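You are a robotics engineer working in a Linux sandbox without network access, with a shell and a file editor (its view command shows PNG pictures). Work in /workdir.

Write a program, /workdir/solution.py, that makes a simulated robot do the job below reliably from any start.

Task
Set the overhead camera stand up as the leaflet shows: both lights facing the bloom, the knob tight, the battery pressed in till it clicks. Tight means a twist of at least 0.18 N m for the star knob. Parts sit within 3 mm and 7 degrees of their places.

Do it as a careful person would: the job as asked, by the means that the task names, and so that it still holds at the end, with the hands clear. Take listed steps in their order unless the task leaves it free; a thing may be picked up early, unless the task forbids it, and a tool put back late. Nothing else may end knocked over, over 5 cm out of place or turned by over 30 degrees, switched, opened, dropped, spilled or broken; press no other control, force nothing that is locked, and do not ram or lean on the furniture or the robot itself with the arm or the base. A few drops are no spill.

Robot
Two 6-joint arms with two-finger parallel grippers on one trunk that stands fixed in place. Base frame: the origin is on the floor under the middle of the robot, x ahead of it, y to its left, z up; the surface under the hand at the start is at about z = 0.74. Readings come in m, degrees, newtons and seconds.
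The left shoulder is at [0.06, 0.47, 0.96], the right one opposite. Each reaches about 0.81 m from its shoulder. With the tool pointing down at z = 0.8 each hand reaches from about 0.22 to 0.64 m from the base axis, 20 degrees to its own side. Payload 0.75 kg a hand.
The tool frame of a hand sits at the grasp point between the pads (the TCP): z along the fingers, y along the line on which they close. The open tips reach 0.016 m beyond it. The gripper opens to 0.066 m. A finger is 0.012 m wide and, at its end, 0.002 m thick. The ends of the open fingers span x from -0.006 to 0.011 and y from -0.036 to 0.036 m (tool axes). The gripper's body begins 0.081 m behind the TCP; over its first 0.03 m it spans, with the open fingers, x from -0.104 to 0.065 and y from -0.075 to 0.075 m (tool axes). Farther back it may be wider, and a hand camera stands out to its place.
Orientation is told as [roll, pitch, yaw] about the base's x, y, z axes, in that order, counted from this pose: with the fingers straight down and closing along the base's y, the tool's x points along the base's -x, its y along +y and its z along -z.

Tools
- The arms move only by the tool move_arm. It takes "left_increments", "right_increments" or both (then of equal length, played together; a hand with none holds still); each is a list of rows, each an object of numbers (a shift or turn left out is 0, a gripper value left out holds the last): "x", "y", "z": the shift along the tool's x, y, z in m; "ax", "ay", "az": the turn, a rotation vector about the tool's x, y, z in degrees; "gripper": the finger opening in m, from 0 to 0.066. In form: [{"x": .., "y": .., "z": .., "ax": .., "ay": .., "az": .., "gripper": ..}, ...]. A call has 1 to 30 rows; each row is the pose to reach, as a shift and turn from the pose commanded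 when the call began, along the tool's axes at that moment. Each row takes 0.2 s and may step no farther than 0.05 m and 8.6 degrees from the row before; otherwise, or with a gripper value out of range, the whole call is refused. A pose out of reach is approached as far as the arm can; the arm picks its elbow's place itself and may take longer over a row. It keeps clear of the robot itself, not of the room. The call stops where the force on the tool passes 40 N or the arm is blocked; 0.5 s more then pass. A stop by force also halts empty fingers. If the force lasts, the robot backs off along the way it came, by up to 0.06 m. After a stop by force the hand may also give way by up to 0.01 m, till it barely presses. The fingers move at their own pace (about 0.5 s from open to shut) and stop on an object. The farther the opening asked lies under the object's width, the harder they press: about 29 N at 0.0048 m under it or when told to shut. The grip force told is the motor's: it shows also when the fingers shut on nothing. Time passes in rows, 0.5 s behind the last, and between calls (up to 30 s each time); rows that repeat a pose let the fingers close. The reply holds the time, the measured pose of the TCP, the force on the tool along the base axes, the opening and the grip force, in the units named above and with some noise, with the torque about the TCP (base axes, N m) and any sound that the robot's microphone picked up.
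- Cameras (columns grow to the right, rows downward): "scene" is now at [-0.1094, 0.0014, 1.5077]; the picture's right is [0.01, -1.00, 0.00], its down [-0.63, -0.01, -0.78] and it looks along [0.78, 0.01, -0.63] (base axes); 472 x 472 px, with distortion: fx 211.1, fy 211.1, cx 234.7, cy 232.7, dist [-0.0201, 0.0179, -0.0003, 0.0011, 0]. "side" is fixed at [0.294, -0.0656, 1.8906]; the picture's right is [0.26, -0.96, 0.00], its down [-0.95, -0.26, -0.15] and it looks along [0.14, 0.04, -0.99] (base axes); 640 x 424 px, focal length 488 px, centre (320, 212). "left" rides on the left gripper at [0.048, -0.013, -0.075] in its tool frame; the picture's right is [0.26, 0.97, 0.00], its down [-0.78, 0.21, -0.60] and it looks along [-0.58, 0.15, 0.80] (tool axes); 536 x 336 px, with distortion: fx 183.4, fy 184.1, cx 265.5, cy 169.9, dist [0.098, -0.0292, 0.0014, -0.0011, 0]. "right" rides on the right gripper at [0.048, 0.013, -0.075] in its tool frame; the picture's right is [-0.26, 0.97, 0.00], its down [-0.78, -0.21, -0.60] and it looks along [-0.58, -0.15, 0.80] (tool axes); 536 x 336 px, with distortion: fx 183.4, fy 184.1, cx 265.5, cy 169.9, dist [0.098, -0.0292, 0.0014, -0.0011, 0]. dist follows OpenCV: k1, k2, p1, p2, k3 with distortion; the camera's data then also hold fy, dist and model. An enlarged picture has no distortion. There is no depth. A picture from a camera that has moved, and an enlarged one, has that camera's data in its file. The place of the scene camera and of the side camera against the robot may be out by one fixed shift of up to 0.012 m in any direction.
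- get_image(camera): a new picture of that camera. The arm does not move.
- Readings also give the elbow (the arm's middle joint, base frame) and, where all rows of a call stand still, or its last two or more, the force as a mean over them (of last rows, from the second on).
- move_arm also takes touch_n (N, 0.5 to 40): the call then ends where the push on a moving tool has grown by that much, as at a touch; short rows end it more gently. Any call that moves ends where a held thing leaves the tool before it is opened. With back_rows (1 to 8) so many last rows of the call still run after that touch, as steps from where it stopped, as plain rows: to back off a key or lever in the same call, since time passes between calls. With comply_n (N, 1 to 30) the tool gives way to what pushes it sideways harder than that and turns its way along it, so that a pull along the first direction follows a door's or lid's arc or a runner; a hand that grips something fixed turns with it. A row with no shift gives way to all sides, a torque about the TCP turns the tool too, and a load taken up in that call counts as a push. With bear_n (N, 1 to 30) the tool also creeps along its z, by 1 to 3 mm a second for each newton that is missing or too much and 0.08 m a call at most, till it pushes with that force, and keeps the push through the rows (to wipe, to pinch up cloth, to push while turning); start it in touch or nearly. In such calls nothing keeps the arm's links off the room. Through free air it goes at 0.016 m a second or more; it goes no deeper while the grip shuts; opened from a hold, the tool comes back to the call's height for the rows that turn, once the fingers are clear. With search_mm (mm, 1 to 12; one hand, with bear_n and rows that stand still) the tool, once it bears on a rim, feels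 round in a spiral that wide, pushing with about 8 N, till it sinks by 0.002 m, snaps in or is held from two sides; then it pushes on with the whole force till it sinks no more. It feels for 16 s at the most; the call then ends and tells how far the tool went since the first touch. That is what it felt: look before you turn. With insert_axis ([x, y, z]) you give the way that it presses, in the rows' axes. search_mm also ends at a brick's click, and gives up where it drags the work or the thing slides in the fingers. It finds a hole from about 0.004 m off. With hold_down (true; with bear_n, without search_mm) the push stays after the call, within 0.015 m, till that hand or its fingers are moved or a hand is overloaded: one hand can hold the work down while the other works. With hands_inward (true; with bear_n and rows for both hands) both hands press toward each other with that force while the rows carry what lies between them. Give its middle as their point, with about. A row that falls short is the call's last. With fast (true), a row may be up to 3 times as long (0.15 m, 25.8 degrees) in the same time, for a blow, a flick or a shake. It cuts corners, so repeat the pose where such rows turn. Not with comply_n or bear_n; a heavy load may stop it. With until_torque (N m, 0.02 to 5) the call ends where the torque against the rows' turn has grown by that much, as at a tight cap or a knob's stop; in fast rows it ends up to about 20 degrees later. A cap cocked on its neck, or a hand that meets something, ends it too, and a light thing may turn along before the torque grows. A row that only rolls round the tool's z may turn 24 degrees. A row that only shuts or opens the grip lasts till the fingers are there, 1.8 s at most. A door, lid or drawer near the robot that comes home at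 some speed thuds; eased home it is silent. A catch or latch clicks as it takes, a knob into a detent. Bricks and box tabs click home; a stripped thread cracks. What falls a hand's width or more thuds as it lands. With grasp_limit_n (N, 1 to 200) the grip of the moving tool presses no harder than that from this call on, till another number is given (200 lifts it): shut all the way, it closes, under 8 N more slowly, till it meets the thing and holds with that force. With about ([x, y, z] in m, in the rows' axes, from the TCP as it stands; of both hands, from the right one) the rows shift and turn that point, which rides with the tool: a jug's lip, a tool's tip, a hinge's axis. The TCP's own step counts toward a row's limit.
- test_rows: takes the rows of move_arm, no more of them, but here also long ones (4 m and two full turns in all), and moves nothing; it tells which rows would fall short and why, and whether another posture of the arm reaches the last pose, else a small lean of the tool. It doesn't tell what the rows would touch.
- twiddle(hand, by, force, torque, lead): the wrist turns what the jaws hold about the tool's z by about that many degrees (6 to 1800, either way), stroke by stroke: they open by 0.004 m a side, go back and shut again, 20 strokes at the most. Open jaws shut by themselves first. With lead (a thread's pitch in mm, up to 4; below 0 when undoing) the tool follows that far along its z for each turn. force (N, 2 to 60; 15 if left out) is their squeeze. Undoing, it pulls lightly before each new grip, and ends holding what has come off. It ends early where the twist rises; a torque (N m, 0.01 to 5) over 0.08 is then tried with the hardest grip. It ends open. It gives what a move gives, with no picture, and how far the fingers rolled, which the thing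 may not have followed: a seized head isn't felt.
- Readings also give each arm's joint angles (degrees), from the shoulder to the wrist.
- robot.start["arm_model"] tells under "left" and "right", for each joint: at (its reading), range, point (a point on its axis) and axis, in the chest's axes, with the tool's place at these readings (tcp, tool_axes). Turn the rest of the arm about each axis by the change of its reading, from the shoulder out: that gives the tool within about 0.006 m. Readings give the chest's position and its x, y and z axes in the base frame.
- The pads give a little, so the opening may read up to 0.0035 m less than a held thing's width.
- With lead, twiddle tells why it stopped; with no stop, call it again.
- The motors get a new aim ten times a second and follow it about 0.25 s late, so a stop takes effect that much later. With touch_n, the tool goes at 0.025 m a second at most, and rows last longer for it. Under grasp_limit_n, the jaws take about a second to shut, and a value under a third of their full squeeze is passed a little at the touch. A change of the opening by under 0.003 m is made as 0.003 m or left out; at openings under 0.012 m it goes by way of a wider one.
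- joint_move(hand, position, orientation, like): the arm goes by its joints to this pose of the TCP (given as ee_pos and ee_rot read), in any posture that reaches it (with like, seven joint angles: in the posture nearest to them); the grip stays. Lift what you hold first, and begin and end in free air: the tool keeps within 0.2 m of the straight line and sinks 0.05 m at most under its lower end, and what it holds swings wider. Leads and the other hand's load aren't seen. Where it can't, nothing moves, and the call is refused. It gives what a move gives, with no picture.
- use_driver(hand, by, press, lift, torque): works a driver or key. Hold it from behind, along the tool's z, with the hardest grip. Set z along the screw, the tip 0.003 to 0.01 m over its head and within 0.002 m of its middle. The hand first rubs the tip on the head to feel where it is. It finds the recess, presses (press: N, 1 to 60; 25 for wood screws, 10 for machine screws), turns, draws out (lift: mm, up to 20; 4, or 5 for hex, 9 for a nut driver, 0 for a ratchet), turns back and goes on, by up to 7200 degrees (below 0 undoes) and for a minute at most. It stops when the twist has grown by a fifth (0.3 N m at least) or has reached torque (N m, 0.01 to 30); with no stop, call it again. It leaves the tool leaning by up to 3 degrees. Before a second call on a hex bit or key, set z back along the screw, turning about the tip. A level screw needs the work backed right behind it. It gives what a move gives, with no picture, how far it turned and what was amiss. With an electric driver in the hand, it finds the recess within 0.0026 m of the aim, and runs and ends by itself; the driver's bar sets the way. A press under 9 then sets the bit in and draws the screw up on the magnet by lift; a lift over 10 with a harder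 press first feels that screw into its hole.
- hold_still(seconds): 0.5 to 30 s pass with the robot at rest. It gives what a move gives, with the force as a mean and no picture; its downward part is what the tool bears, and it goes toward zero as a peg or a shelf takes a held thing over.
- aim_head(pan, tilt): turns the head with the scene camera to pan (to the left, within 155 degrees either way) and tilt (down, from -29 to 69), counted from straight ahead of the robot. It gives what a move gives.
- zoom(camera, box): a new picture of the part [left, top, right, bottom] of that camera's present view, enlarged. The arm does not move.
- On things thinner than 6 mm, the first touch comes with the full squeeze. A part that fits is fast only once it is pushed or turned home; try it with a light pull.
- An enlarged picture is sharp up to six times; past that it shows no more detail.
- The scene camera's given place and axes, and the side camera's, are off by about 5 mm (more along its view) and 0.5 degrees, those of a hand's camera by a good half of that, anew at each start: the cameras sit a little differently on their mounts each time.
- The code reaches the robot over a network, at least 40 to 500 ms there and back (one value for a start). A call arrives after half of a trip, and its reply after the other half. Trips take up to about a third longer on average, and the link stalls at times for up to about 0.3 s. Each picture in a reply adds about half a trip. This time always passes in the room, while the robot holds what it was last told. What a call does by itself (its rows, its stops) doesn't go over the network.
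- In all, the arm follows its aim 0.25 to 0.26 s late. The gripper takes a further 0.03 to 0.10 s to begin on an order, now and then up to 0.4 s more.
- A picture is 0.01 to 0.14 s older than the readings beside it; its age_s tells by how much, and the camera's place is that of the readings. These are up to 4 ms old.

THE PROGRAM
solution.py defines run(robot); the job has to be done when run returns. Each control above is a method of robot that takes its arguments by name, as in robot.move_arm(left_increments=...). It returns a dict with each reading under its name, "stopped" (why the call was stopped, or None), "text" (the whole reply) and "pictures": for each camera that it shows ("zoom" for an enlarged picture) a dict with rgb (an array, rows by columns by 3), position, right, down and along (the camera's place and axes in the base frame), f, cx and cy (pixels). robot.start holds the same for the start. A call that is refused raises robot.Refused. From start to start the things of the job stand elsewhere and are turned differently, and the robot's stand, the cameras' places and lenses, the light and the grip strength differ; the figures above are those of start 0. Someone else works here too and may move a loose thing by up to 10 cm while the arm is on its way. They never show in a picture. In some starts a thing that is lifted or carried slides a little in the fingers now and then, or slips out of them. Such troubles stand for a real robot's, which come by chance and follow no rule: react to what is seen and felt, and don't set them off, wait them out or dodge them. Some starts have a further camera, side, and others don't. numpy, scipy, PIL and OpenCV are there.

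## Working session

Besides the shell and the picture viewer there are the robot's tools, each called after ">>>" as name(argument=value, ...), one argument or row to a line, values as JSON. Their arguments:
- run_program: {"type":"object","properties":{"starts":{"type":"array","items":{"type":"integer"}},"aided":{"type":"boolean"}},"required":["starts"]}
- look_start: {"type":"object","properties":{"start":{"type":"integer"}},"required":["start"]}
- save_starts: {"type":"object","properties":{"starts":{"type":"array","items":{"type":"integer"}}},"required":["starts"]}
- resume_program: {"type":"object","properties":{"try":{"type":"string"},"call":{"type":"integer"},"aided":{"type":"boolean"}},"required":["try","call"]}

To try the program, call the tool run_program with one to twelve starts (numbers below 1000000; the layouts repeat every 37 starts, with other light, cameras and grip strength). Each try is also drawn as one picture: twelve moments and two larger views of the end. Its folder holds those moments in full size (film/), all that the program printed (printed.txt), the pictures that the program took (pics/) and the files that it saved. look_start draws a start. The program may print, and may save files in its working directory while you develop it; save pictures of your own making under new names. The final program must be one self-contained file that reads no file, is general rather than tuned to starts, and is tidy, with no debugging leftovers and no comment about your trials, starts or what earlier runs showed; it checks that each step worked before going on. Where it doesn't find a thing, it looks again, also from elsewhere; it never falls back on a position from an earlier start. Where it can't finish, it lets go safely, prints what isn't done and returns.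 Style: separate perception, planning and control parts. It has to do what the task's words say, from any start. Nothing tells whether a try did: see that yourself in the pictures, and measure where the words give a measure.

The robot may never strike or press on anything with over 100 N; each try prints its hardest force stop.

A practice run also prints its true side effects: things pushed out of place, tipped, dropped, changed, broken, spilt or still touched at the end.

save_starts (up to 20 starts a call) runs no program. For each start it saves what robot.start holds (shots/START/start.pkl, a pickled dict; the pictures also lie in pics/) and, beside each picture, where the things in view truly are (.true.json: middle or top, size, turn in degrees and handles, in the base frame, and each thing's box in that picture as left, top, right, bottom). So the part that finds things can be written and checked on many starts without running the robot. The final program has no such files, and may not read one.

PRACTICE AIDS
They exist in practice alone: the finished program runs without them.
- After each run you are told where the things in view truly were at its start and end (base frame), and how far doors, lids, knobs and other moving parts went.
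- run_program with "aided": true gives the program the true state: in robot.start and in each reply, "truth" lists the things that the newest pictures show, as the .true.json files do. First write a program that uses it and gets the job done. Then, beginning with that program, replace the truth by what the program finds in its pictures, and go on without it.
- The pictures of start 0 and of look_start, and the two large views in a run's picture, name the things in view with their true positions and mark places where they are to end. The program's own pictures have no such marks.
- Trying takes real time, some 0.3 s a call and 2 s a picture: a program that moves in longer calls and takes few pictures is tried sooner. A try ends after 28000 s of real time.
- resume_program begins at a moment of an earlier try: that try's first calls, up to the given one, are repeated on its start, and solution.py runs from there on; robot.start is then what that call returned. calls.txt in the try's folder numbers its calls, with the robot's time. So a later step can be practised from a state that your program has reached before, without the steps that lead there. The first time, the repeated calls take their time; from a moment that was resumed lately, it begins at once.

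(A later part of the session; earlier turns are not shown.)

```bash
cd /workdir && cat src/j_skills.py
```

```text
# ======================================================================================================================
# Control: the things a pair of hands can do
# ======================================================================================================================

class Worker:
    """Looks, picks, puts down, fits, screws, presses and slides. A skill that goes wrong raises a Setback."""

    def __init__(self, robot):
        self.arms = {hand: Arm(robot, hand) for hand in HANDS}
        self.arms['left'].partner, self.arms['right'].partner = self.arms['right'], self.arms['left']
        self.bench = Bench()
        self.room = Room(self.bench, self.arms)
        self.eyes = Eyes(robot, self.arms, self.bench)

    # ---- getting about and looking

    def go(self, arm, goal):
        """Takes an arm to joint angles, or its tool to a pose, by a free route."""
        q = goal if goal.ndim == 1 else arm.chain.solve(goal, 5 * DEG)
        if q is None:
            raise Setback(f'the {arm.hand} hand cannot reach its goal')
        route, partner = self.room.route(arm, q), arm.partner
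        if route is None and not partner.load and (retreat := self.room.route(partner, partner.rest)) is not None:
            partner.glide(retreat)
            route = self.room.route(arm, q)
        if route is None:
            raise Setback(f'the {arm.hand} arm finds no free way')
        arm.glide(route, 0.7 if arm.load else 1)

    def peer(self, arm, *arguments, **options):
        """Takes a hand to a lookout, and says whether there was one."""
        route = self.room.lookout(arm, *arguments, **options)
        if route is not None:
            arm.glide(route)
        return route is not None

    def park(self, *arms):
        for arm in arms or sorted(self.arms.values(), key=lambda arm: -arm.pose[2, 3]):
            if np.abs(arm.q - arm.rest).max() > 8 * DEG:
                self.go(arm, arm.rest)
            if not arm.load and arm.opening < OPEN:
                arm.grip(OPEN)

    def withdraw(self, arm):
        """Draws a hand that is close to anything straight back or, if it holds a part, straight up."""
        if clearance(arm.bodies(), self.room.obstacles(arm)) < 0.02:
            arm.relax()
            if not arm.load and 3 * MM < arm.gap > arm.opening + 1 * MM:
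                arm.grip(arm.gap + 10 * MM)
            arm.retreat((arm.load.kind.entry + 15 * MM) * EZ if arm.load else -0.04 * arm.pose[:3, 2])

    def nearest_arm(self, point):
        return min(self.arms.values(), key=lambda arm: norm(point - arm.chain.shoulder))

    def calibrate(self):
        """Looks at the slabs from many sides, to learn where the hands and the cameras truly are; says if that worked."""
        calibration = Calibration({hand: arm.chain for hand, arm in self.arms.items()}, self.bench)
        for slab in self.bench.slabs.values():
            self.eyes.sight_slab(calibration, 'scene', slab)
        for arm in self.arms.values():
            board = min((self.bench[name] for name in BOARDS), key=lambda slab: norm(slab.middle - arm.chain.shoulder))
            visited = [arm.q]

            def taste(angles, sights):
                novelty = np.min([norm((angles - q) * (1, 1, 1, 1, 1.5, 0.6), axis=1) for q in visited], axis=0)
                return 6 * ramp(sights[:, 2], 0.72, 0.4) - 1.5 * np.minimum(novelty, 1.6) + 0.6 * norm((angles - arm.q) * TRAVEL, axis=1)

            for i, slab in enumerate([self.bench['base']] * 3 + [board] * 6 + [self.bench['base']] * 4):
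                if self.peer(arm, slab.middle[None], 0.26 if i < 4 else 0.22, taste, but=[slab]):
                    visited.append(arm.q)
                    self.eyes.sight_slab(calibration, arm.hand, slab)
            self.park(arm)
        return all(calibration.agreeing(hand) >= 8 for hand in HANDS)

    def sides(self, part, count, steepness):
        """Takes the nearer hand round a part, and at each stop gives the camera to use."""
        arm, sights = self.nearest_arm(part.middle), []
        self.park(arm.partner)

        def taste(angles, ways):
            alike = np.max([ways @ sight for sight in sights] or [0 * ways[:, 0]], axis=0)
            return 3 * np.abs(ways[:, 2] - steepness) + 4 * ramp(alike, 0.55, 1) + 1.5 * norm((angles - arm.q) * TRAVEL, axis=1)

        for _ in range(count):
            arm.opening = OPEN
            close = self.peer(arm, apply(part.pose, part.shape.skin[::40]), 0.09 + 0.7 * part.shape.radius, taste, but=[part])
            if close:
                sights.append(unit(arm.chain.camera(arm.q)[:3, 3] - part.middle))
            yield arm.hand if close else 'scene'

    def examine(self, part):
        """Looks at a part and at the loose parts next to it from three sides, to find just how they lie."""
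        near = [other for other in self.bench.neighbours(part, part.pose, Shape.NEAR) if not other.examined]
        views = {thing: [] for thing in [*near, part]}
        for camera in self.sides(part, 3, 0.75):
            for thing, seen in views.items():
                seen.append(self.eyes.look(camera, thing.middle, 2 * thing.shape.radius + 0.05, 0.4))
        for thing, seen in views.items():
            fit, merit = find_part(seen, thing, self.bench, thing.middle)
            if merit > 0.3 and norm(apply(fit.pose, thing.shape.middle) - thing.middle) < 0.035:
                thing.pose, thing.examined = fit.pose, True
            elif thing is part:
                part.mirages, part.pose = (*part.mirages, part.middle), None
                raise Setback(f'the {part.name} is not where it was')

    def hunt(self, part):
        """Searches the table for a part with the hands' cameras, patch by patch."""
        for y, x in itertools.product((0, -0.25, -0.5, 0.25, 0.5), (0.36, 0.6)):
            point = np.array([x, y, TABLE])
            arm = self.nearest_arm(point)
            self.park(arm.partner)
            if self.peer(arm, point[None], 0.2, lambda angles, ways: -4 * ways[:, 2] + norm((angles - arm.q) * TRAVEL, axis=1)):
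                fit, merit = find_part([self.eyes.look(arm.hand, point, 0.32)], part, self.bench, point, 0.22)
                if merit > 0.3:
                    part.pose = fit.pose
                    return
        raise Setback(f'the {part.name} is nowhere to be seen')

    # ---- picking and putting down

    def approach(self, arm, thing, tool, opening):
        """Brings the tool to a pose that is given in a thing's frame, watching the thing on the way."""
        self.park(arm.partner)
        arm.opening = opening
        self.go(arm, backed(thing.pose @ tool, APPROACH))
        for distance in (18 * MM, 0):
            if not self.eyes.watch(arm, thing):
                raise Setback(f'the {thing.name} is not where it was')
            arm.straight(backed(thing.pose @ tool, distance), pace=8 * MM if distance else 4 * MM)

    def take_hold(self, arm, thing, grip, opening):
        self.approach(arm, thing, grip.tool, opening)
        arm.settle(thing.pose @ grip.tool, FINGERTIP, 1 * MM, 3)
        arm.grip(0, thing.kind.squeeze)
        if not 0.88 * grip.width - 2 * MM < arm.gap < grip.width + (6 if thing.shape.ragged else 2.5) * MM:
            self.let_go(arm, opening)
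            raise Setback(f'the fingers did not close on the {thing.name} as they should')

    def let_go(self, arm, opening):
        arm.relax()
        arm.carry(None)
        arm.grip(opening)
        arm.retreat((5 * MM - APPROACH) * arm.pose[:3, 2])

    def pick(self, part, move):
        arm, part.pose = move.arm, move.start
        self.take_hold(arm, part, move.grip, move.opening)
        part.pose, part.examined, width = arm.pose @ inv(move.grip.tool), False, arm.gap
        arm.carry(part)
        arm.straight(moved(arm.pose, (part.kind.entry + LIFT) * EZ), pace=5 * MM)
        if arm.gap < width - 4 * MM or not self.eyes.measure_load(arm):
            raise Setback(f'the {part.name} did not come along')

    def put_down(self, move):
        arm, part = move.arm, move.arm.load
        self.go(arm, moved(move.end, LIFT * EZ) @ inv(arm.held))
        self.eyes.measure_load(arm)
        arm.straight(moved(move.end, 4 * MM * EZ) @ inv(arm.held), pace=5 * MM)
        arm.straight(moved(move.end, -1.5 * MM * EZ) @ inv(arm.held), pace=2 * MM, learn=False)
        self.let_go(arm, move.end_opening)
        part.pose = move.end

    def shove(self, part, arm, tool, shift):
        """Lays the shut fingertips on a part and draws it along."""
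        self.approach(arm, part, inv(part.pose) @ tool, 0)
        tool = moved(arm.pose, -3 * MM * EZ)
        for share in (0, 0.5, 1):
            arm.push(moved(tool, share * shift), FINGERTIP, -3 * EZ, stir=False)
        part.pose = moved(part.pose, shift)
        self.let_go(arm, 0)

    # ---- fitting

    def post_observer(self, arm, step, tool, sights):
        """Brings the other hand's camera to where it sees the joint from a new side; gives the cameras to use."""
        observer, kind = arm.partner, step.kind
        mouth = step.mouth + 3 * MM * EZ
        angles = arm.chain.solve_all(np.array([tool, backed(tool, APPROACH), moved(tool, kind.entry * EZ)]), 8 * DEG)
        keep_off = [body for q in angles if not np.isnan(q[0]) for body in arm.chain.bodies(q, OPEN)]
        if kind.screwed:
            keep_off += [(hand_with(OPEN), tool @ frame(rz(turn))) for turn in np.arange(12) * np.pi / 6]
        last = sights[-1] if sights else arm.chain.camera(arm.q)[:3, 3] - mouth

        def taste(angles, ways):
            alike = np.abs(unit(ways * (1, 1, 0)) @ unit(last * (1, 1, 0)))
            alike = 6 * ramp(alike, 0.5, 1) if sights else 1.2 * alike
            return 3 * np.abs(ways[:, 2] - 0.35) + alike + 0.7 * norm((angles - observer.q) * TRAVEL, axis=1)

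        points = mouth + np.array([EX, EY, -EX, -EY, EZ]) * 6 * MM
        if not self.peer(observer, points, 0.16 if kind.screwed else 0.12, taste, keep_off, [arm.load]):
            self.park(observer)
            return [arm.hand, 'scene']
        sights.append(observer.chain.camera(observer.q)[:3, 3] - mouth)
        return [arm.hand, observer.hand, 'scene']

    def fit(self, step, move):
        """Lines the held part up over its place by sight, eases it in, pushes it home, lets go and sees that it is there."""
        arm, part, kind, sights, cameras = move.arm, move.arm.load, step.kind, [], []
        down, loose, arm.clicked = -step.target[:3, 2], part.shape.ragged, False

        def tool(height, aside=np.zeros(3)):
            return moved(kind.like(step.target, move.end), height * step.target[:3, 2] + aside) @ inv(arm.held)

        def foot():
            return apply(arm.held, np.array(kind.foot))

        def look(span=0.1):
            return self.eyes.joint_views(step, part, cameras, arm.hand, span)

        def look_anew():
            cameras[:] = self.post_observer(arm, step, tool(0), sights)
            return look()

        def measure(views, first=False):
            if not self.eyes.measure_joint(step, part, views, first):
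                raise Setback(f'the {part.name} or its place does not show')

        self.go(arm, tool(kind.entry + LIFT))
        measure(look_anew() + look(0.24)[:-1] + (look_anew()[1:] if loose else []), first=True)
        for attempt in range(10):
            arm.straight(tool(kind.entry + 6 * MM), pace=5 * MM, learn=attempt == 0)
            measure(look() + look_anew()[1:] if loose else look_anew() if attempt % 3 == 2 else look())
            aside = step.target[:3, :3] @ rz(2.4 * attempt)[:, 0] * 0.35 * MM * np.sqrt(max(attempt - 2, 0))
            for _ in range(3):
                arm.settle(tool(kind.entry + 6 * MM, aside), foot(), 1.5 * MM, 3)
                if arm.thread(foot(), step.mouth + aside) < 1.3 * MM or step.entered(part.pose):
                    break
                arm.straight(tool(kind.entry + 7 * MM, aside), pace=3 * MM, learn=False)
            if loose:
                arm.straight(tool(kind.entry - 3 * MM, aside), pace=1 * MM, learn=False)
            arm.push(tool(kind.entry - 4 * MM, aside), foot(), kind.push * down, stir=not loose)
            measure(look())
            if step.entered(part.pose):
                break
            arm.relax()
            arm.retreat(-down * max(kind.entry + 5 * MM - step.miss(part.pose)[2], 0))
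        else:
            raise Setback(f'the {part.name} does not go in')
        part.pose = moved(part.pose, -step.target[:3, :2] @ step.miss(part.pose)[:2])
        arm.carry(part)
        step.assign(part)
        try:
            self.push_home(arm, step, tool(0), foot())
        finally:
            self.let_go(arm, move.end_opening)
            part.pose = kind.like(part.pose, step.target)
        if kind.clicks and arm.clicked:
            part.pose, step.done = step.target, True
        elif not self.seated(step, look()):
            raise Setback(f'the {part.name} is not in its place')

    @staticmethod
    def push_home(arm, step, home, foot):
        """Pushes a held part that has entered as far as it goes. One that is screwed is also given its first turn."""
        kind, down = step.kind, -step.target[:3, 2]
        height = 6 * MM * kind.screwed
        tool = moved(home, -height * down)
        arm.straight(moved(tool, 1 * MM * down), pace=2 * MM, learn=False)
        if kind.clicks:
            arm.push_till_click(tool, foot, down)
            return
        for share in (0.6, 1.2):
            if step.miss(step.part.pose)[2] > height + 0.5 * MM:
                arm.push(tool, foot, share * kind.push * down)
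        if kind.screwed:
            arm.push(tool, foot, 3 * down, stir=False)
            arm.roll(160 * DEG - arm.q[5], 15 * DEG)

    def press(self, step):
        """Presses a part that sits on its catch with the shut fingertips, till it clicks or is seen to be home."""
        part, down, top = step.part, -step.target[:3, 2], step.kind.shape.high[2] * EZ
        arm, tool = plan_touch(self.room, part, apply(step.target, top + 10 * MM * EZ), 12 * MM * down)
        self.approach(arm, step.parent, inv(step.parent.pose) @ tool, 0)
        home, arm.clicked = moved(arm.pose, apply(step.target, top) - apply(arm.pose, FINGERTIP)), False
        arm.straight(home, pace=2 * MM, learn=False)
        arm.push_till_click(home, FINGERTIP, down)
        self.let_go(arm, 0)
        part.pose = step.target
        if not arm.clicked:
            part.pose = moved(part.pose, -3 * MM * down)
            if not (self.inspect(step) and step.miss(part.pose)[2] < 1.5 * MM):
                raise Setback(f'the {part.name} does not click home')

    def seated(self, step, views):
        return self.eyes.measure_joint(step, step.part, views) and step.seats(step.part.pose)

    def inspect(self, step):
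        """Looks at a part on the stand from three sides, and says whether it is in its place."""
        views = [self.eyes.joint_views(step, step.part, [camera], span=0.13)[0] for camera in self.sides(step.part, 3, 0.45)]
        views[0].doubt = 0
        return self.seated(step, views)

    def screw(self, step):
        """Turns the knob down stroke by stroke, and then tightens it."""
        arm, knob, tip, opening = self.nearest_arm(step.part.middle), step.part, FINGERTIP * EZ, 0.052
        height = np.clip(step.miss(knob.pose)[2], 0, 7 * MM)

        def tool(above):
            """The tool on the knob's axis, rolled as it is now."""
            axes = swing(arm.pose[:3, 2], -step.target[:3, 2]) @ arm.pose[:3, :3]
            return frame(axes, apply(step.target, (above + 15 * MM) * EZ) - axes @ tip)

        self.park(arm.partner)
        arm.opening = opening
        self.go(arm, tool(height + 0.03))
        arm.roll(-60 * DEG * int((arm.q[5] + 170 * DEG) / (60 * DEG)), 23 * DEG)
        for _ in range(14):
            arm.straight(tool(height), pace=3 * MM)
            arm.settle(tool(height), tip, 0.8 * MM, 3)
            arm.grip(0, 12)
            if arm.gap < 0.026:
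                break
            stopped = arm.roll(min(300 * DEG, 150 * DEG - arm.q[5]), 15 * DEG, until_torque=0.12)
            if stopped and height < 2.5 * MM and self.tighten(arm):
                self.let_go(arm, opening)
                return
            height = max(height - 0.85 * MM, 0)
            arm.grip(opening)
            arm.roll(-60 * DEG * int((arm.q[5] + 170 * DEG) / (60 * DEG)), 23 * DEG)
        self.let_go(arm, opening)
        raise Setback('the knob does not get tight')

    @staticmethod
    def tighten(arm):
        arm.grip(0)
        for _ in range(14):
            arm.roll(1.5 * DEG, 0.6 * DEG)
            if abs(arm.torque @ arm.pose[:3, 2]) > 0.36:
                return True
        return False

    # ---- sliding the base

    def drag_base(self, arm, grip, goal):
        """Drags the base by a socket, pulling that upward to take some weight off the table."""
        base = self.bench['base']
        self.take_hold(arm, base, grip, grip.width + 16 * MM)
        tools = drag_path(base.pose, goal, grip, 22)[0]
        arm.straight(moved(tools[1], 18 * MM * EZ), pace=3 * MM, learn=False)
        arm.trace(moved(tools[2:], 18 * MM * EZ), learn=False)
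        arm.straight(goal @ grip.tool, pace=3 * MM, learn=False)
        self.bench.shift(base, goal)
        self.let_go(arm, grip.width + 22 * MM)
```

```bash
cd /workdir && cat src/k_job.py src/h_control.py
```

```text
# ======================================================================================================================
# The job
# ======================================================================================================================

class Job:
    """Works through the leaflet. Whenever something goes wrong, it takes stock and tries again."""

    PATIENCE = 8

    def __init__(self, robot):
        self.worker = Worker(robot)
        self.arms, self.bench, self.room, self.eyes = self.worker.arms, self.worker.bench, self.worker.room, self.worker.eyes
        self.calibrated = False
        self.failed_grips = {part: [] for part in self.bench.parts}

    def run(self):
        """Does as much as can be done, clears the hands, and gives the steps that are left."""
        if self.persist(self.get_ready) and self.assemble() and self.persist(self.review):
            self.assemble()
        self.persist(self.finish)
        return [step for step in self.bench.steps if not step.done]

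    def assemble(self):
        return all(step.done or self.persist(self.do, step) for step in self.bench.steps)

    def persist(self, task, *arguments):
        for attempt in range(self.PATIENCE):
            try:
                if attempt:
                    self.empty_hands(insist=attempt % 3 == 0)
                    self.survey()
                task(*arguments)
                return True
            except (Setback, ValueError, LookupError, TypeError) as setback:
                print(f'Setback: {setback}.')
        return False

    def finish(self):
        self.empty_hands(insist=True)
        self.worker.park()

    # ---- knowing where things are

    def survey(self):
        """Finds the slabs and all loose parts with the head's camera, the arms being out of the way."""
        self.worker.park()
        for pan in (0, 20, -20, 0):
            self.eyes.aim_head(pan)
            view = self.eyes.overview()
            if find_slabs(view, self.bench):
                break
        if any(slab.pose is None for slab in self.bench.slabs.values()):
            raise Setback('the base or a board does not show')
        find_table(view, self.bench)
        find_parts(view, self.bench, [part for part in self.bench.parts if not part.parent and not self.held(part)])

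    def held(self, part):
        return any(arm.load is part for arm in self.arms.values())

    def empty_hands(self, insist):
        """Draws the hands back and puts down what they hold. The part that is due is kept if it would not lie steadily."""
        for arm in self.arms.values():
            if arm.load and arm.gap < 3 * MM:
                arm.load.pose = None
                arm.carry(None)
            self.worker.withdraw(arm)
        due = next((step.name for step in self.bench.steps if not step.done), None)
        for arm in self.arms.values():
            if arm.load:
                find_slabs(self.eyes.overview(), self.bench)
                move = Transfer(self.room, arm.load).plan()
                if not move and (insist or arm.load.name != due):
                    move = Transfer(self.room, arm.load).plan([arm.load.pose[2, :3]])
                if move:
                    self.worker.put_down(move)

    def get_ready(self):
        if not self.calibrated:
            self.survey()
            self.calibrated = self.worker.calibrate()
            if not self.calibrated:
                raise Setback('the cameras disagree')
            self.survey()
        self.position_base(0.8)

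    def position_base(self, slack):
        """Slides the base to where the arms can work on it, taking loose parts out of its way first."""
        base = self.bench['base']
        for attempt in range(12):
            if awkwardness(base.pose[None], self.room)[0] < slack:
                return
            movable = [part for part in self.bench.loose() if self.bench.ground(part.middle, -0.02) < TABLE + BOARD_HEIGHT / 1.5]
            fixed = self.bench.things([base, *self.bench.riders(base), *movable])
            path = plan_slide(self.room, fixed, slack + 0.3 * attempt)
            if len(path) == 1:
                return
            swept = apply_all(path, base.shape.cloud[::4]).reshape(-1, 3)
            for part in movable:
                if plate_distance(path, footprints([part])).min() < 0.015:
                    self.set_aside(part, swept)
            self.worker.drag_base(*plan_drag(self.room, path, fixed + movable))
            self.survey()

    def review(self):
        """Looks over the parts that nothing holds down. One that has left its place is to be fitted again."""
        self.worker.park()
        for step in self.bench.steps:
            if not (step.kind.screwed or step.kind.clicks or self.bench.riders(step.part)):
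                last_known = step.part.pose
                if not self.worker.seated(step, self.eyes.joint_views(step, step.part, ['scene'], span=0.15)):
                    step.part.pose = last_known
                    step.done = self.worker.inspect(step)

    # ---- moving parts about

    def blockers(self, part, goal, keep_off):
        """The loose parts that have to go before a part can be moved, and the first carry if there are none."""
        blockers = self.bench.burdens(part)
        for height in (0, part.kind.entry + LIFT) if goal is not None else ():
            blockers += self.bench.neighbours(part, moved(goal, height * EZ), 10 * MM)
        if blockers:
            return blockers, None
        move = Transfer(self.room, part, goal, keep_off, shun=self.failed_grips[part]).plan()
        if move:
            return [], move
        move = Transfer(self.room, part, goal, keep_off, ignore=self.bench.loose()).plan()
        if not move:
            return [], None
        hands = [(hand_with(opening), backed(pose @ move.grip.tool, distance)) for distance in (0, 0.02, APPROACH)
                 for pose, opening in ((move.start, move.opening), (move.end, move.end_opening))]
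        return [other for other in self.bench.loose([part]) if clearance(hands, [(other.shape, other.pose)]) < 3 * MM], None

    def take(self, part, goal, keep_off, waiting):
        """Picks a part up, after setting aside what is in its way or drawing the part itself into the open."""
        for _ in range(4):
            self.worker.examine(part)
            blockers, move = self.blockers(part, goal, keep_off)
            if move:
                try:
                    return self.worker.pick(part, move)
                except Setback:
                    self.failed_grips[part].append((move.arm.hand, move.start @ move.grip.tool))
                    raise
            blockers = [other for other in blockers if other not in waiting]
            if blockers:
                berth = apply(part.pose, part.shape.middle + directions(200) * (part.shape.radius + 0.03))
                self.set_aside(blockers[0], np.vstack([keep_off, berth]), (*waiting, part))
            else:
                self.worker.shove(part, *plan_shove(self.room, part))
        raise Setback(f'there is no way to grip the {part.name}')

    def carry(self, part, goal=None, keep_off=NOWHERE, waiting=()):
        """Picks a part up and gives the carry that is to follow."""
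        if not self.held(part):
            self.take(part, goal, keep_off, waiting)
        move = Transfer(self.room, part, goal, keep_off).plan() or Transfer(self.room, part).plan()
        if move is None:
            raise Setback(f'there is no room to put the {part.name} down')
        return move

    def set_aside(self, part, keep_off=NOWHERE, waiting=()):
        self.worker.put_down(self.carry(part, None, keep_off, waiting))

    # ---- the leaflet's steps

    def choose(self, step):
        """The part to use for a step."""
        spare = [part for part in self.bench.parts if part.name == step.name and not part.parent]
        if all(part.pose is None for part in spare):
            self.worker.hunt(spare[0])
        return max((part for part in spare if part.pose is not None), key=lambda part: (self.held(part), part.pose[2, 2]))

    def do(self, step):
        if step.part and not self.worker.inspect(step):
            if self.bench.riders(step.part):
                raise Setback(f'the {step.name} is not in its place')
            step.assign(None)
        if not step.part:
            self.position_base(12)
            part = self.choose(step)
            for _ in range(5):
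                move = self.carry(part, step.target)
                if move.last and part.kind.same(move.end, step.target, 1 * MM, 1 * DEG):
                    break
                self.worker.put_down(move)
            else:
                raise Setback(f'the {part.name} cannot be turned the right way')
            self.worker.fit(step, move)
        if step.kind.screwed:
            self.worker.screw(step)
            boom = next(other for other in self.bench.steps if other.name == 'boom')
            self.bench.shift(boom.part, boom.target)
            step.part.pose = step.target
        if step.kind.clicks and not step.done:
            self.worker.press(step)
        step.done = True


def run(robot):
    left = Job(robot).run()
    print('Not done: ' + ', '.join(step.name for step in left) + '.' if left else 'The stand is set up.')


# ======================================================================================================================
# Control: moving the soft, sticky arms accurately
# ======================================================================================================================

ROW_SHIFT, ROW_TURN, ROWS = 0.045, 7.5 * DEG, 30
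STIFFNESS = np.array([150, 280, 420, 50, 160, 10])    # of the joints, in N m a radian


class Arm:
    """Drives one arm along joint paths. Each joint trails its command by its friction; the commands allow for that."""

    def __init__(self, robot, hand):
        self.robot, self.hand, self.partner = robot, hand, None
        self.chain = Chain(robot.start, hand)
        self.load = self.held = None    # the part in the fingers, and its pose in the tool's frame
        self.opening, self.grip_limit = OPEN, 200
        self.trim, self.clicked = np.zeros((2, 6)), False
        self._read(robot.start)
        self.aim = self.q
        self.sync()

    @property
    def pose(self):
        return self.chain.tool(self.q)

    @property
    def rest(self):
        """The joint angles at which the arm is out of everything's way."""
        return self.chain.solve(frame(DOWNWARD, [0.25, 1.12 * self.chain.shoulder[1], 1.15]))

    def bodies(self, q=None, gap=None):
        """The hand, the forearm and the load as (shape, pose) pairs, as they are now or at other joint angles."""
        bodies = self.chain.bodies(self.q if q is None else q, self.gap if gap is None else gap)
        return bodies + [(self.load.shape, bodies[0][1] @ self.held)] if self.load else bodies

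    def carry(self, part):
        """Notes that a part, at the pose it has now, moves with the hand; None if nothing does."""
        self.load, self.held = part, part and inv(self.pose) @ part.pose

    def _note(self, reply):
        axes = Rotation.from_euler('xyz', reply[f'{self.hand}_ee_rot'], degrees=True).as_matrix() @ DOWNWARD
        angles = np.delete(reply[f'{self.hand}_joint angles'], 2) * DEG * self.chain.signs
        self.q = self.chain.sharpened(angles, frame(axes, reply[f'{self.hand}_ee_pos']))
        self.gap, self.torque = reply[f'{self.hand}_finger_gap'], np.array(reply[f'{self.hand}_torque'])
        if self.load:
            self.load.pose = self.pose @ self.held

    def _read(self, reply):
        """Takes in a reply. It tells of the other arm as well, which creeps while it waits."""
        for arm in filter(None, (self, self.partner)):
            arm._note(reply)
        self.clicked |= any(line.startswith('heard') and ('snap' in line or 'click' in line) for line in reply['text'].splitlines())

    def _lags(self, q):
        """Where the joints come to rest against their commands after rising (row 0) and after falling (row 1)."""
        reach = norm((self.chain.links(q)[1] - self.chain.shoulder)[:2])
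        return np.array([[-0.16, 1.43 * reach - 0.41, -0.05, -0.2, -0.18, -0.22],
                         [0.15, 4.96 * reach + 0.16, 0.77, 0.24, 0.24, 0.22]]) * DEG + self.trim

    def _call(self, steps, **options):
        """Makes one call with rows given as poses in the commanded tool frame; gives why it was stopped, if it was."""
        rows = [dict(zip(('x', 'y', 'z', 'ax', 'ay', 'az', 'gripper'), np.r_[step[:3, 3], rotvec(step) / DEG, self.opening].tolist()))
                for step in steps]
        return self._move(rows, **options)

    def _move(self, rows, **options):
        try:
            reply = self.robot.move_arm(**{f'{self.hand}_increments': rows}, **options)
        except self.robot.Refused as refusal:
            self.sync()
            raise Setback(f'a move of the {self.hand} arm was refused') from refusal
        self._read(reply)
        if reply['stopped'] or 'out of reach' in reply['text']:
            self.aim = self.q
            self.sync()
        if reply['stopped'] and not options:
            raise Setback(f'the {self.hand} arm {reply["stopped"]}')
        return reply['stopped']

    def _send(self, aims, **options):
        """Sends joint commands as rows, with rows put in wherever a step would be too long; says if all were done."""
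        commands, last = [], self.aim
        for aim in aims:
            step = offset(self.chain.told(last), self.chain.told(aim))
            pieces = int(max(norm(step[:3]) / ROW_SHIFT, norm(step[3:]) / ROW_TURN)) + 1
            commands += [last + (aim - last) * (i + 1) / pieces for i in range(pieces)]
            last = aim
        for first in range(0, len(commands), ROWS):
            batch, back = commands[first:first + ROWS], inv(self.chain.told(self.aim))
            self.aim = batch[-1]
            if self._call([back @ self.chain.told(aim) for aim in batch], **options):
                return False
        return True

    def sync(self):
        """Gives the arm a known command, which holds it where it is without pressing on anything."""
        aim = self.q - self._lags(self.q).mean(0)
        pose = self.chain.told(aim)
        turns = Rotation.from_matrix(pose[:3, :3] @ DOWNWARD).as_euler('xyz', degrees=True)
        try:
            self._read(self.robot.joint_move(hand=self.hand, position=pose[:3, 3].tolist(), orientation=turns.tolist(),
                                             like=np.insert(aim * self.chain.signs / DEG, 2, 0).tolist()))
            self.aim = aim
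        except self.robot.Refused:
            pass

    def relax(self):
        """Takes back whatever push the command holds."""
        self._send([self.q - self._lags(self.q).mean(0)] * 2)

    def follow(self, path, learn=True, **options):
        """Goes through the joint angles of the path, one row each, and says whether it got through unstopped."""
        aims, aim, last, before, sense = [], self.aim, self.q, self.q, np.zeros(6)
        for q in path:
            moving = np.abs(q - last) > 0.03 * DEG
            sense = np.where(moving, np.sign(q - last), sense)
            aim = np.where(moving, q - np.where(sense > 0, *self._lags(q)), aim)
            last = np.where(moving, q, last)
            aims.append(aim)
        if not self._send(aims + aims[-1:], **options):
            return False
        if learn and np.abs(self.q - last).max() > 2.5 * DEG:
            self.sync()
            return True
        for j in np.flatnonzero(sense) if learn else ():
            stuck = abs(self.q[j] - before[j]) < 0.03 * DEG
            self.trim[int(sense[j] < 0), j] += np.clip((self.q[j] - last[j]) * (1 if stuck else 0.5), -0.3 * DEG, 0.3 * DEG)
        self.trim = np.clip(self.trim, -1.2 * DEG, 1.2 * DEG)
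        return True

    def glide(self, corners, speed=1.0):
        """Moves along straight joint-space legs through the corners, easing in and out."""
        corners = np.array([self.q] + list(corners))
        fine = np.vstack([np.linspace(a, b, 12, endpoint=False) for a, b in zip(corners, corners[1:])] + [corners[-1:]])
        poses = [self.chain.told(q) for q in fine]
        steps = [offset(a, b) for a, b in zip(poses, poses[1:])]
        costs = [max(norm(s[:3]) / 0.036, norm(s[3:]) / (6 * DEG), np.abs(dq).max() / (8 * DEG)) + 1e-6
                 for s, dq in zip(steps, np.diff(fine, axis=0))]
        along = np.r_[0, np.cumsum(costs)] / speed
        count = int(along[-1]) + 3
        weights = np.minimum(np.minimum(np.arange(1, count + 1), np.arange(count, 0, -1)), 3)
        marks = np.cumsum(weights) / weights.sum() * along[-1]
        self.follow(np.stack([np.interp(marks, along, fine[:, j]) for j in range(6)], 1))

    def trace(self, poses, **options):
        """Moves the tool through the poses, one row each."""
        path = self.chain.solve_all(np.array(poses), 8 * DEG)
        if not np.abs(np.diff(np.vstack([self.q, path]), axis=0)).max() < 25 * DEG:
            raise Setback(f'the {self.hand} hand cannot reach its goal')
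        return self.follow(path, **options)

    def straight(self, pose, pace=0.01, **options):
        """Moves the tool to a pose along a straight line, by about pace a row."""
        step = offset(self.pose, pose)
        count = int(max(norm(step[:3]) / pace, norm(step[3:]) / (3 * DEG))) + 1
        return self.trace([nudged(self.pose, step * (i + 1) / count) for i in range(count)], **options)

    def retreat(self, shift):
        """Shifts the tool along a straight line, leaning it as little as the joints' ranges ask."""
        leans = np.vstack([0 * EZ, *(directions(20) * lean * DEG for lean in (4, 8, 14, 22))])
        goals = np.array([nudged(self.pose, np.r_[shift, lean]) for lean in leans])
        near = np.abs(self.chain.solve_all(goals, 4 * DEG) - self.q).max(1) < 40 * DEG
        self.straight(goals[near.argmax()], pace=6 * MM, learn=False)

    def settle(self, pose, point, within, tries=8):
        """Corrects the arm till a point that rides with the tool is at its place; its height matters less."""
        for _ in range(tries):
            error = (apply(pose, point) - apply(self.pose, point)) * (1, 1, 0.5)
            if norm(error) < within and norm(offset(self.pose, pose)[3:]) < 0.7 * DEG:
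                break
            self.straight(pose, pace=3 * MM)

    def _arc(self, point, goal):
        """For a point that rides with the tool and is lowered by the shoulder alone: how far aside each joint takes it (a column
        each) and how far aside the goal lies (the last column), and the same downward, in radians of the shoulder."""
        J = self.chain.jacobian(self.q)
        ways = np.c_[J[:3] + np.cross(J[3:].T, self.pose[:3, :3] @ point).T, goal - apply(self.pose, point)]
        down = ways[2] / ways[2, 1]
        return (ways - np.outer(ways[:, 1], down))[:2], down

    def thread(self, point, mouth):
        """Lowers a point that rides with the tool just past a mouth, and gives by how much it missed. Each joint that moves adds
        scatter, so two joints do the aiming, with a run-up from above, and then the shoulder alone does the lowering."""
        lags, bias = self._lags(self.q), np.zeros(6)
        aim = self.q - lags.mean(0)
        for tries_left in range(6, -1, -1):
            aside, down = self._arc(point, mouth)
            pair, turns = [3, 4] if abs(np.linalg.det(aside[:, 3:5])) > 0.008 else [0, 2], np.zeros(6)
            turns[pair] = np.linalg.solve(aside[:, pair], aside[:, 6])
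            aim[3:5] = (self.q + turns - lags.mean(0))[3:5]
            if norm(aside[:, 6]) < 0.5 * MM or not tries_left:
                break
            turns *= np.abs(turns) * norm(aside[:, :6], axis=0) > 0.25 * MM
            if (height := down[6] - down[:6] @ turns) < 0.25 * DEG:
                turns[1] = height - 0.6 * DEG
            wanted, rising, used = self.q + turns, down[:6] > 0, turns != 0
            aim = np.where(used, wanted - np.where(rising, *lags) - bias, aim)
            run_up = used * np.where(rising, 1, -1) * (lags[1] - lags[0] + 0.8 * DEG)
            self._send([aim - run_up] * 2 + [aim] * 2)
            bias += 0.35 * used * (self.q - wanted)
        aim[1] = self.q[1] - lags[0, 1]
        dip = self._arc(point, mouth - 2 * MM * EZ)[1][6] * np.eye(6)[1]
        self._send([aim + dip * share for share in (0, 0.25, 0.5, 0.75, 1, 1)])
        return norm(self._arc(point, mouth)[0][:, 6])

    def roll(self, turn, pace, **options):
        """Turns the tool about its own axis; gives why that was stopped, if it was."""
        count = int(abs(turn) / pace) + 1
        self.aim = self.aim + turn * np.eye(6)[5]
        return self._move([{'az': turn / DEG * (i + 1) / count} for i in range(count)], **options)

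    def push(self, pose, point, force, stir=True):
        """Presses toward a pose with a force through a point that rides with the tool. Each joint is commanded as far beyond
        its place as its stiffness asks, so the tool does not tilt. The light joints may stir it round meanwhile."""
        q = self.chain.solve(pose, 8 * DEG)
        if q is None:
            raise Setback(f'the {self.hand} hand cannot reach its goal')
        torques, lags = self.chain.jacobian(q).T @ np.r_[force, np.cross(pose[:3, :3] @ point, force)], self._lags(q)
        aim = q + torques / STIFFNESS - lags.mean(0) + np.diff(lags, axis=0)[0] / 2 * np.clip(torques / 0.5, -1, 1)
        swirl = [np.array([0.5 * np.cos(turn), 0, 0, 0.8 * np.cos(turn), 0.6 * np.sin(turn), 0]) * DEG * np.sin(turn / 6)
                 for turn in np.arange(1, 24 * stir) * np.pi / 4]
        self._send([self.aim + (aim - self.aim) * share for share in (0.25, 0.5, 0.75)] + [aim + step for step in swirl] + [aim] * 2)

    def push_till_click(self, pose, point, way):
        """Presses toward a pose, ever harder, till something clicks."""
        for force in range(6, 25, 3):
            if not self.clicked:
                self.push(pose, point, force * way, stir=force > 16)

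    def grip(self, opening, limit=200):
        """Opens or shuts the fingers, pressing with the limit at most."""
        self.opening = float(np.clip(opening, 0, OPEN))
        options = {} if limit == self.grip_limit else {'grasp_limit_n': limit}
        self.grip_limit = limit
        self._send([self.aim] * (3 if limit == 200 else 8), **options)
```

>>> run_program(
  starts=[324,325,326,327,328,329,330,331],
)

```text
start 324: the program ran to its end; ended at 1759 s after 895 calls; force stops 0; side effects: none; picture: runs/059_start324/film.png
truly, at the start (base frame, m): camera stand base middle [0.478, 0.019, 0.762], turned -177.0 degrees; turntable plinth middle [0.305, 0.265, 0.768], turned -90.0 degrees; sample bloom middle [0.305, 0.35, 0.769], turned -90.0 degrees; mini panel light middle [0.501, -0.362, 0.766], turned -92.0 degrees; mini panel light middle [0.313, -0.459, 0.748], turned -153.0 degrees; square column middle [0.485, 0.3, 0.845], turned -90.0 degrees; boom arm middle [0.377, 0.457, 0.772], turned -88.0 degrees; counterweight middle [0.543, 0.365, 0.768], turned -101.0 degrees; cube camera middle [0.407, -0.455, 0.763], turned -105.0 degrees; microphone middle [0.276, -0.193, 0.75], turned 19.0 degrees; star knob middle [0.385, 0.345, 0.771], turned -90.0 degrees; camera battery middle [0.45, -0.342, 0.765], turned -66.0 degrees; camera gear board middle [0.445, -0.257, 0.753], turned -91.0 degrees; stand parts board middle [0.405, 0.34, 0.764], turned -90.0 degrees
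truly, at the end (base frame, m): camera stand base middle [0.356, 0.019, 0.762], turned -32.0 degrees; turntable plinth middle [0.335, -0.014, 0.76], turned -37.0 degrees; sample bloom middle [0.336, -0.014, 0.781], turned -61.0 degrees; mini panel light middle [0.416, -0.065, 0.799], turned 148.0 degrees; mini panel light middle [0.254, 0.035, 0.799], turned -32.0 degrees; square column middle [0.39, 0.073, 0.837], turned -122.0 degrees; boom arm middle [0.374, 0.049, 0.914], turned -32.0 degrees; counterweight middle [0.419, 0.12, 0.923], turned -130.0 degrees; cube camera middle [0.333, -0.017, 0.919], turned -32.0 degrees; microphone middle [0.361, 0.028, 0.93], turned -129.0 degrees; star knob middle [0.389, 0.072, 0.926], turned -24.0 degrees; camera battery middle [0.333, -0.017, 0.942], turned 148.0 degrees
The stand is set up.

start 325: the program ran to its end; ended at 1538 s after 808 calls; force stops 0; side effects: none; picture: runs/059_start325/film.png
truly, at the start (base frame, m): camera stand base middle [0.464, -0.067, 0.762], turned 18.0 degrees; turntable plinth middle [0.305, 0.165, 0.768], turned -90.0 degrees; sample bloom middle [0.305, 0.25, 0.769], turned -90.0 degrees; mini panel light middle [0.475, -0.34, 0.791], turned -90.0 degrees; mini panel light middle [0.508, -0.624, 0.763], turned 142.0 degrees; square column middle [0.485, 0.2, 0.845], turned -90.0 degrees; boom arm middle [0.403, 0.32, 0.772], turned -90.0 degrees; counterweight middle [0.358, 0.389, 0.75], turned -152.0 degrees; cube camera middle [0.34, -0.345, 0.767], turned -90.0 degrees; microphone middle [0.411, -0.556, 0.751], turned -46.0 degrees; star knob middle [0.541, 0.164, 0.771], turned -174.0 degrees; camera battery middle [0.308, -0.566, 0.747], turned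 1.0 degrees; camera gear board middle [0.405, -0.4, 0.753], turned -90.0 degrees; stand parts board middle [0.405, 0.24, 0.764], turned -90.0 degrees; camera stand leaflet middle [0.761, -0.328, 0.873], turned -99.0 degrees; blue linen napkin middle [0.577, -0.66, 0.76], its own corners [[0.561, -0.663, 0.741], [0.506, -0.72, 0.741], [0.592, -0.692, 0.786], [0.693, -0.637, 0.741]], 16% lying open
truly, at the end (base frame, m): camera stand base middle [0.346, -0.02, 0.762], turned -3.0 degrees; turntable plinth middle [0.344, -0.06, 0.76], turned -147.0 degrees; sample bloom middle [0.343, -0.06, 0.781], turned 20.0 degrees; mini panel light middle [0.439, -0.065, 0.799], turned 177.0 degrees; mini panel light middle [0.249, -0.056, 0.799], turned -3.0 degrees; square column middle [0.349, 0.043, 0.837], turned -3.0 degrees; boom arm middle [0.347, 0.015, 0.914], turned -3.0 degrees; counterweight middle [0.352, 0.099, 0.923], turned -116.0 degrees; cube camera middle [0.343, -0.063, 0.919], turned -3.0 degrees; microphone middle [0.346, -0.011, 0.93], turned 72.0 degrees; star knob middle [0.349, 0.042, 0.926], turned -114.0 degrees; camera battery middle [0.343, -0.063, 0.942], turned 177.0 degrees
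The stand is set up.

start 326: the program ran to its end; ended at 1679 s after 878 calls; force stops 0; side effects: none; picture: runs/059_start326/film.png
truly, at the start (base frame, m): camera stand base middle [0.533, 0.015, 0.762], turned -11.0 degrees; turntable plinth middle [0.361, 0.401, 0.768], turned 89.0 degrees; sample bloom middle [0.396, 0.335, 0.769], turned -74.0 degrees; mini panel light middle [0.587, -0.234, 0.791], turned -90.0 degrees; mini panel light middle [0.387, -0.46, 0.748], turned 156.0 degrees; square column middle [0.583, 0.337, 0.845], turned -74.0 degrees; boom arm middle [0.462, 0.45, 0.772], turned 33.0 degrees; counterweight middle [0.523, 0.247, 0.768], turned 40.0 degrees; cube camera middle [0.452, -0.238, 0.767], turned -90.0 degrees; microphone middle [0.521, -0.459, 0.75], turned -147.0 degrees; star knob middle [0.627, 0.465, 0.755], turned 121.0 degrees; camera battery middle [0.341, -0.266, 0.747], turned -95.0 degrees; stand parts board middle [0.495, 0.353, 0.764], turned -74.0 degrees; camera gear board middle [0.517, -0.293, 0.753], turned -90.0 degrees
truly, at the end (base frame, m): camera stand base middle [0.389, -0.012, 0.761], turned -1.0 degrees; turntable plinth middle [0.388, -0.052, 0.759], turned -99.0 degrees; sample bloom middle [0.388, -0.052, 0.78], turned -47.0 degrees; mini panel light middle [0.483, -0.053, 0.799], turned 179.0 degrees; mini panel light middle [0.293, -0.05, 0.797], turned -1.0 degrees; square column middle [0.389, 0.052, 0.836], turned -91.0 degrees; boom arm middle [0.387, 0.023, 0.912], turned -2.0 degrees; counterweight middle [0.39, 0.107, 0.922], turned 24.0 degrees; cube camera middle [0.385, -0.054, 0.918], turned -2.0 degrees; microphone middle [0.386, -0.002, 0.929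], turned 68.0 degrees; star knob middle [0.388, 0.05, 0.924], turned 71.0 degrees; camera battery middle [0.384, -0.055, 0.94], turned -2.0 degrees
Setback: the battery is not where it was.
The stand is set up.

start 327: the program ran to its end; ended at 1510 s after 870 calls; force stops 0; side effects: none; picture: runs/059_start327/film.png
truly, at the start (base frame, m): camera stand base middle [0.518, -0.011, 0.762], turned 33.0 degrees; turntable plinth middle [0.352, 0.226, 0.768], turned -89.0 degrees; sample bloom middle [0.35, 0.311, 0.769], turned -89.0 degrees; mini panel light middle [0.347, -0.339, 0.781], turned 136.0 degrees; mini panel light middle [0.405, -0.269, 0.774], turned 32.0 degrees; square column middle [0.531, 0.263, 0.845], turned -89.0 degrees; boom arm middle [0.425, 0.387, 0.772], turned -93.0 degrees; counterweight middle [0.427, 0.227, 0.768], turned -89.0 degrees; cube camera middle [0.499, -0.465, 0.764], turned -70.0 degrees; microphone middle [0.35, -0.482, 0.751], turned -97.0 degrees; star knob middle [0.41, 0.304, 0.771], turned 10.0 degrees; camera battery middle [0.381, -0.283, 0.765], turned 132.0 degrees; camera gear board middle [0.462, -0.319, 0.753], turned -87.0 degrees; stand parts board middle [0.45, 0.302, 0.764], turned -89.0 degrees; blue linen napkin middle [0.627, -0.61, 0.76], its own corners [[0.614, -0.612, 0.741], [0.555, -0.666, 0.741], [0.644, -0.642, 0.787], [0.743, -0.587, 0.741]], 16% lying open; camera stand leaflet middle [0.812, -0.292, 0.873], turned -93.0 degrees
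truly, at the end (base frame, m): camera stand base middle [0.353, -0.023, 0.762], turned -6.0 degrees; turntable plinth middle [0.349, -0.063, 0.76], turned -41.0 degrees; sample bloom middle [0.348, -0.062, 0.781], turned -9.0 degrees; mini panel light middle [0.443, -0.073, 0.799], turned 174.0 degrees; mini panel light middle [0.254, -0.053, 0.799], turned -6.0 degrees; square column middle [0.359, 0.04, 0.837], turned -6.0 degrees; boom arm middle [0.356, 0.012, 0.914], turned -7.0 degrees; counterweight middle [0.365, 0.095, 0.923], turned -128.0 degrees; cube camera middle [0.346, -0.066, 0.919], turned -7.0 degrees; microphone middle [0.353, -0.014, 0.93], turned 21.0 degrees; star knob middle [0.359, 0.038, 0.926], turned 63.0 degrees; camera battery middle [0.346, -0.067, 0.942], turned 174.0 degrees
Setback: the left arm stopped in row 10 (left hand): the held thing left the tool; the commanded pose is now the measured one.
The stand is set up.

start 328: the program ran to its end; ended at 1982 s after 1039 calls; force stops 0; side effects: none; picture: runs/059_start328/film.png
truly, at the start (base frame, m): camera stand base middle [0.524, 0.017, 0.762], turned 16.0 degrees; turntable plinth middle [0.343, 0.318, 0.768], turned -94.0 degrees; sample bloom middle [0.35, 0.403, 0.769], turned -94.0 degrees; mini panel light middle [0.525, -0.19, 0.791], turned -90.0 degrees; mini panel light middle [0.466, -0.407, 0.755], turned 90.0 degrees; square column middle [0.526, 0.339, 0.845], turned -94.0 degrees; boom arm middle [0.452, 0.465, 0.772], turned -94.0 degrees; counterweight middle [0.613, 0.379, 0.757], turned 85.0 degrees; cube camera middle [0.319, -0.402, 0.763], turned -11.0 degrees; microphone middle [0.393, -0.393, 0.75], turned 62.0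 degrees; star knob middle [0.429, 0.392, 0.771], turned -94.0 degrees; camera battery middle [0.342, -0.232, 0.765], turned -137.0 degrees; stand parts board middle [0.449, 0.385, 0.764], turned -94.0 degrees; camera gear board middle [0.455, -0.25, 0.753], turned -90.0 degrees
truly, at the end (base frame, m): camera stand base middle [0.363, -0.032, 0.762], turned -7.0 degrees; turntable plinth middle [0.359, -0.071, 0.76], turned 13.0 degrees; sample bloom middle [0.359, -0.071, 0.781], turned -44.0 degrees; mini panel light middle [0.453, -0.082, 0.799], turned 173.0 degrees; mini panel light middle [0.264, -0.06, 0.799], turned -7.0 degrees; square column middle [0.371, 0.032, 0.837], turned 173.0 degrees; boom arm middle [0.367, 0.003, 0.914], turned -8.0 degrees; counterweight middle [0.379, 0.086, 0.923], turned 92.0 degrees; cube camera middle [0.356, -0.074, 0.919], turned -8.0 degrees; microphone middle [0.363, -0.022, 0.93], turned 104.0 degrees; star knob middle [0.371, 0.03, 0.926], turned -56.0 degrees; camera battery middle [0.356, -0.075, 0.942], turned 172.0 degrees
Setback: the right arm stopped in row 8 (right hand): the held thing left the tool; the commanded pose is now the measured one.
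Setback: the column did not come along.
Setback: the column or its place does not show.
Setback: the column or its place does not show.
Setback: the battery is not where it was.
The stand is set up.

start 329: the program ran to its end; ended at 1600 s after 875 calls; force stops 0; side effects: none; picture: runs/059_start329/film.png
truly, at the start (base frame, m): camera stand base middle [0.556, 0.058, 0.762], turned 48.0 degrees; turntable plinth middle [0.405, 0.315, 0.768], turned -90.0 degrees; sample bloom middle [0.405, 0.4, 0.769], turned -90.0 degrees; mini panel light middle [0.618, -0.186, 0.791], turned -92.0 degrees; mini panel light middle [0.35, -0.368, 0.748], turned -103.0 degrees; square column middle [0.585, 0.35, 0.845], turned -90.0 degrees; boom arm middle [0.502, 0.47, 0.772], turned -90.0 degrees; counterweight middle [0.483, 0.36, 0.768], turned 38.0 degrees; cube camera middle [0.617, -0.385, 0.764], turned 92.0 degrees; microphone middle [0.544, -0.373, 0.75], turned 75.0 degrees; star knob middle [0.456, 0.532, 0.753], turned -7.0 degrees; camera battery middle [0.452, -0.269, 0.765], turned -89.0 degrees; camera gear board middle [0.545, -0.243, 0.753], turned -92.0 degrees; stand parts board middle [0.505, 0.39, 0.764], turned -90.0 degrees
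truly, at the end (base frame, m): camera stand base middle [0.388, -0.008, 0.761], turned 3.0 degrees; turntable plinth middle [0.39, -0.048, 0.759], turned 180.0 degrees; sample bloom middle [0.39, -0.048, 0.78], turned -54.0 degrees; mini panel light middle [0.485, -0.042, 0.799], turned -177.0 degrees; mini panel light middle [0.295, -0.052, 0.797], turned 3.0 degrees; square column middle [0.384, 0.056, 0.836], turned -87.0 degrees; boom arm middle [0.384, 0.027, 0.912], turned 2.0 degrees; counterweight middle [0.38, 0.111, 0.922], turned 11.0 degrees; cube camera middle [0.388, -0.05, 0.918], turned -178.0 degrees; microphone middle [0.385, 0.002, 0.929], turned 72.0 degrees; star knob middle [0.383, 0.054, 0.924], turned -47.0 degrees; camera battery middle [0.388, -0.05, 0.941], turned -178.0 degrees
The stand is set up.

start 330: the program ran to its end; ended at 1658 s after 840 calls; force stops 0; side effects: none; picture: runs/059_start330/film.png
truly, at the start (base frame, m): camera stand base middle [0.508, -0.004, 0.762], turned -18.0 degrees; turntable plinth middle [0.356, 0.218, 0.768], turned -82.0 degrees; sample bloom middle [0.345, 0.302, 0.769], turned -82.0 degrees; mini panel light middle [0.555, -0.248, 0.791], turned -87.0 degrees; mini panel light middle [0.292, -0.251, 0.748], turned -82.0 degrees; square column middle [0.53, 0.277, 0.845], turned -82.0 degrees; boom arm middle [0.432, 0.385, 0.772], turned -82.0 degrees; counterweight middle [0.418, 0.444, 0.75], turned -4.0 degrees; cube camera middle [0.331, -0.507, 0.763], turned -85.0 degrees; microphone middle [0.506, -0.476, 0.75], turned 95.0 degrees; star knob middle [0.462, 0.213, 0.771], turned -132.0 degrees; camera battery middle [0.585, -0.456, 0.754], turned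 -169.0 degrees; camera gear board middle [0.489, -0.311, 0.753], turned -87.0 degrees; camera stand leaflet middle [0.777, -0.315, 0.873], turned -90.0 degrees; stand parts board middle [0.446, 0.306, 0.764], turned -82.0 degrees
truly, at the end (base frame, m): camera stand base middle [0.368, -0.01, 0.762], turned -10.0 degrees; turntable plinth middle [0.361, -0.05, 0.76], turned -161.0 degrees; sample bloom middle [0.361, -0.05, 0.781], turned 18.0 degrees; mini panel light middle [0.455, -0.066, 0.799], turned 170.0 degrees; mini panel light middle [0.268, -0.034, 0.799], turned -9.0 degrees; square column middle [0.379, 0.052, 0.837], turned -10.0 degrees; boom arm middle [0.374, 0.024, 0.914], turned -10.0 degrees; counterweight middle [0.387, 0.107, 0.923], turned 26.0 degrees; cube camera middle [0.361, -0.052, 0.919], turned -9.0 degrees; microphone middle [0.369, 0.0, 0.93], turned 77.0 degrees; star knob middle [0.378, 0.051, 0.926], turned -61.0 degrees; camera battery middle [0.361, -0.053, 0.942], turned 172.0 degrees
The stand is set up.

start 331: the program ran to its end; ended at 1713 s after 940 calls; force stops 0; side effects: none; picture: runs/059_start331/film.png
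truly, at the start (base frame, m): camera stand base middle [0.473, -0.077, 0.762], turned -132.0 degrees; turntable plinth middle [0.325, 0.193, 0.768], turned 61.0 degrees; sample bloom middle [0.351, 0.27, 0.769], turned -87.0 degrees; mini panel light middle [0.548, -0.329, 0.791], turned -95.0 degrees; mini panel light middle [0.659, -0.503, 0.748], turned -49.0 degrees; square column middle [0.533, 0.229, 0.845], turned -87.0 degrees; boom arm middle [0.427, 0.4, 0.769], turned 133.0 degrees; counterweight middle [0.47, 0.165, 0.768], turned 10.0 degrees; cube camera middle [0.474, -0.555, 0.763], turned 12.0 degrees; microphone middle [0.311, -0.537, 0.75], turned -50.0 degrees; star knob middle [0.643, 0.335, 0.755], turned -132.0 degrees; camera battery middle [0.477, -0.292, 0.765], turned 86.0 degrees; camera gear board middle [0.474, -0.383, 0.753], turned -95.0 degrees; stand parts board middle [0.452, 0.265, 0.764], turned -87.0 degrees; camera stand leaflet middle [0.771, -0.328, 0.873], turned -85.0 degrees
truly, at the end (base frame, m): camera stand base middle [0.363, -0.015, 0.762], turned -12.0 degrees; turntable plinth middle [0.355, -0.054, 0.76], turned 100.0 degrees; sample bloom middle [0.355, -0.054, 0.781], turned -168.0 degrees; mini panel light middle [0.447, -0.075, 0.799], turned 168.0 degrees; mini panel light middle [0.262, -0.034, 0.799], turned -12.0 degrees; square column middle [0.377, 0.047, 0.837], turned -12.0 degrees; boom arm middle [0.371, 0.019, 0.914], turned -13.0 degrees; counterweight middle [0.389, 0.1, 0.923], turned -21.0 degrees; cube camera middle [0.352, -0.057, 0.919], turned 167.0 degrees; microphone middle [0.365, -0.006, 0.93], turned 102.0 degrees; star knob middle [0.377, 0.045, 0.926], turned 177.0 degrees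; camera battery middle [0.352, -0.057, 0.942], turned 166.0 degrees
Setback: the base is not where it was.
Setback: the plinth did not come along.
The stand is set up.
```

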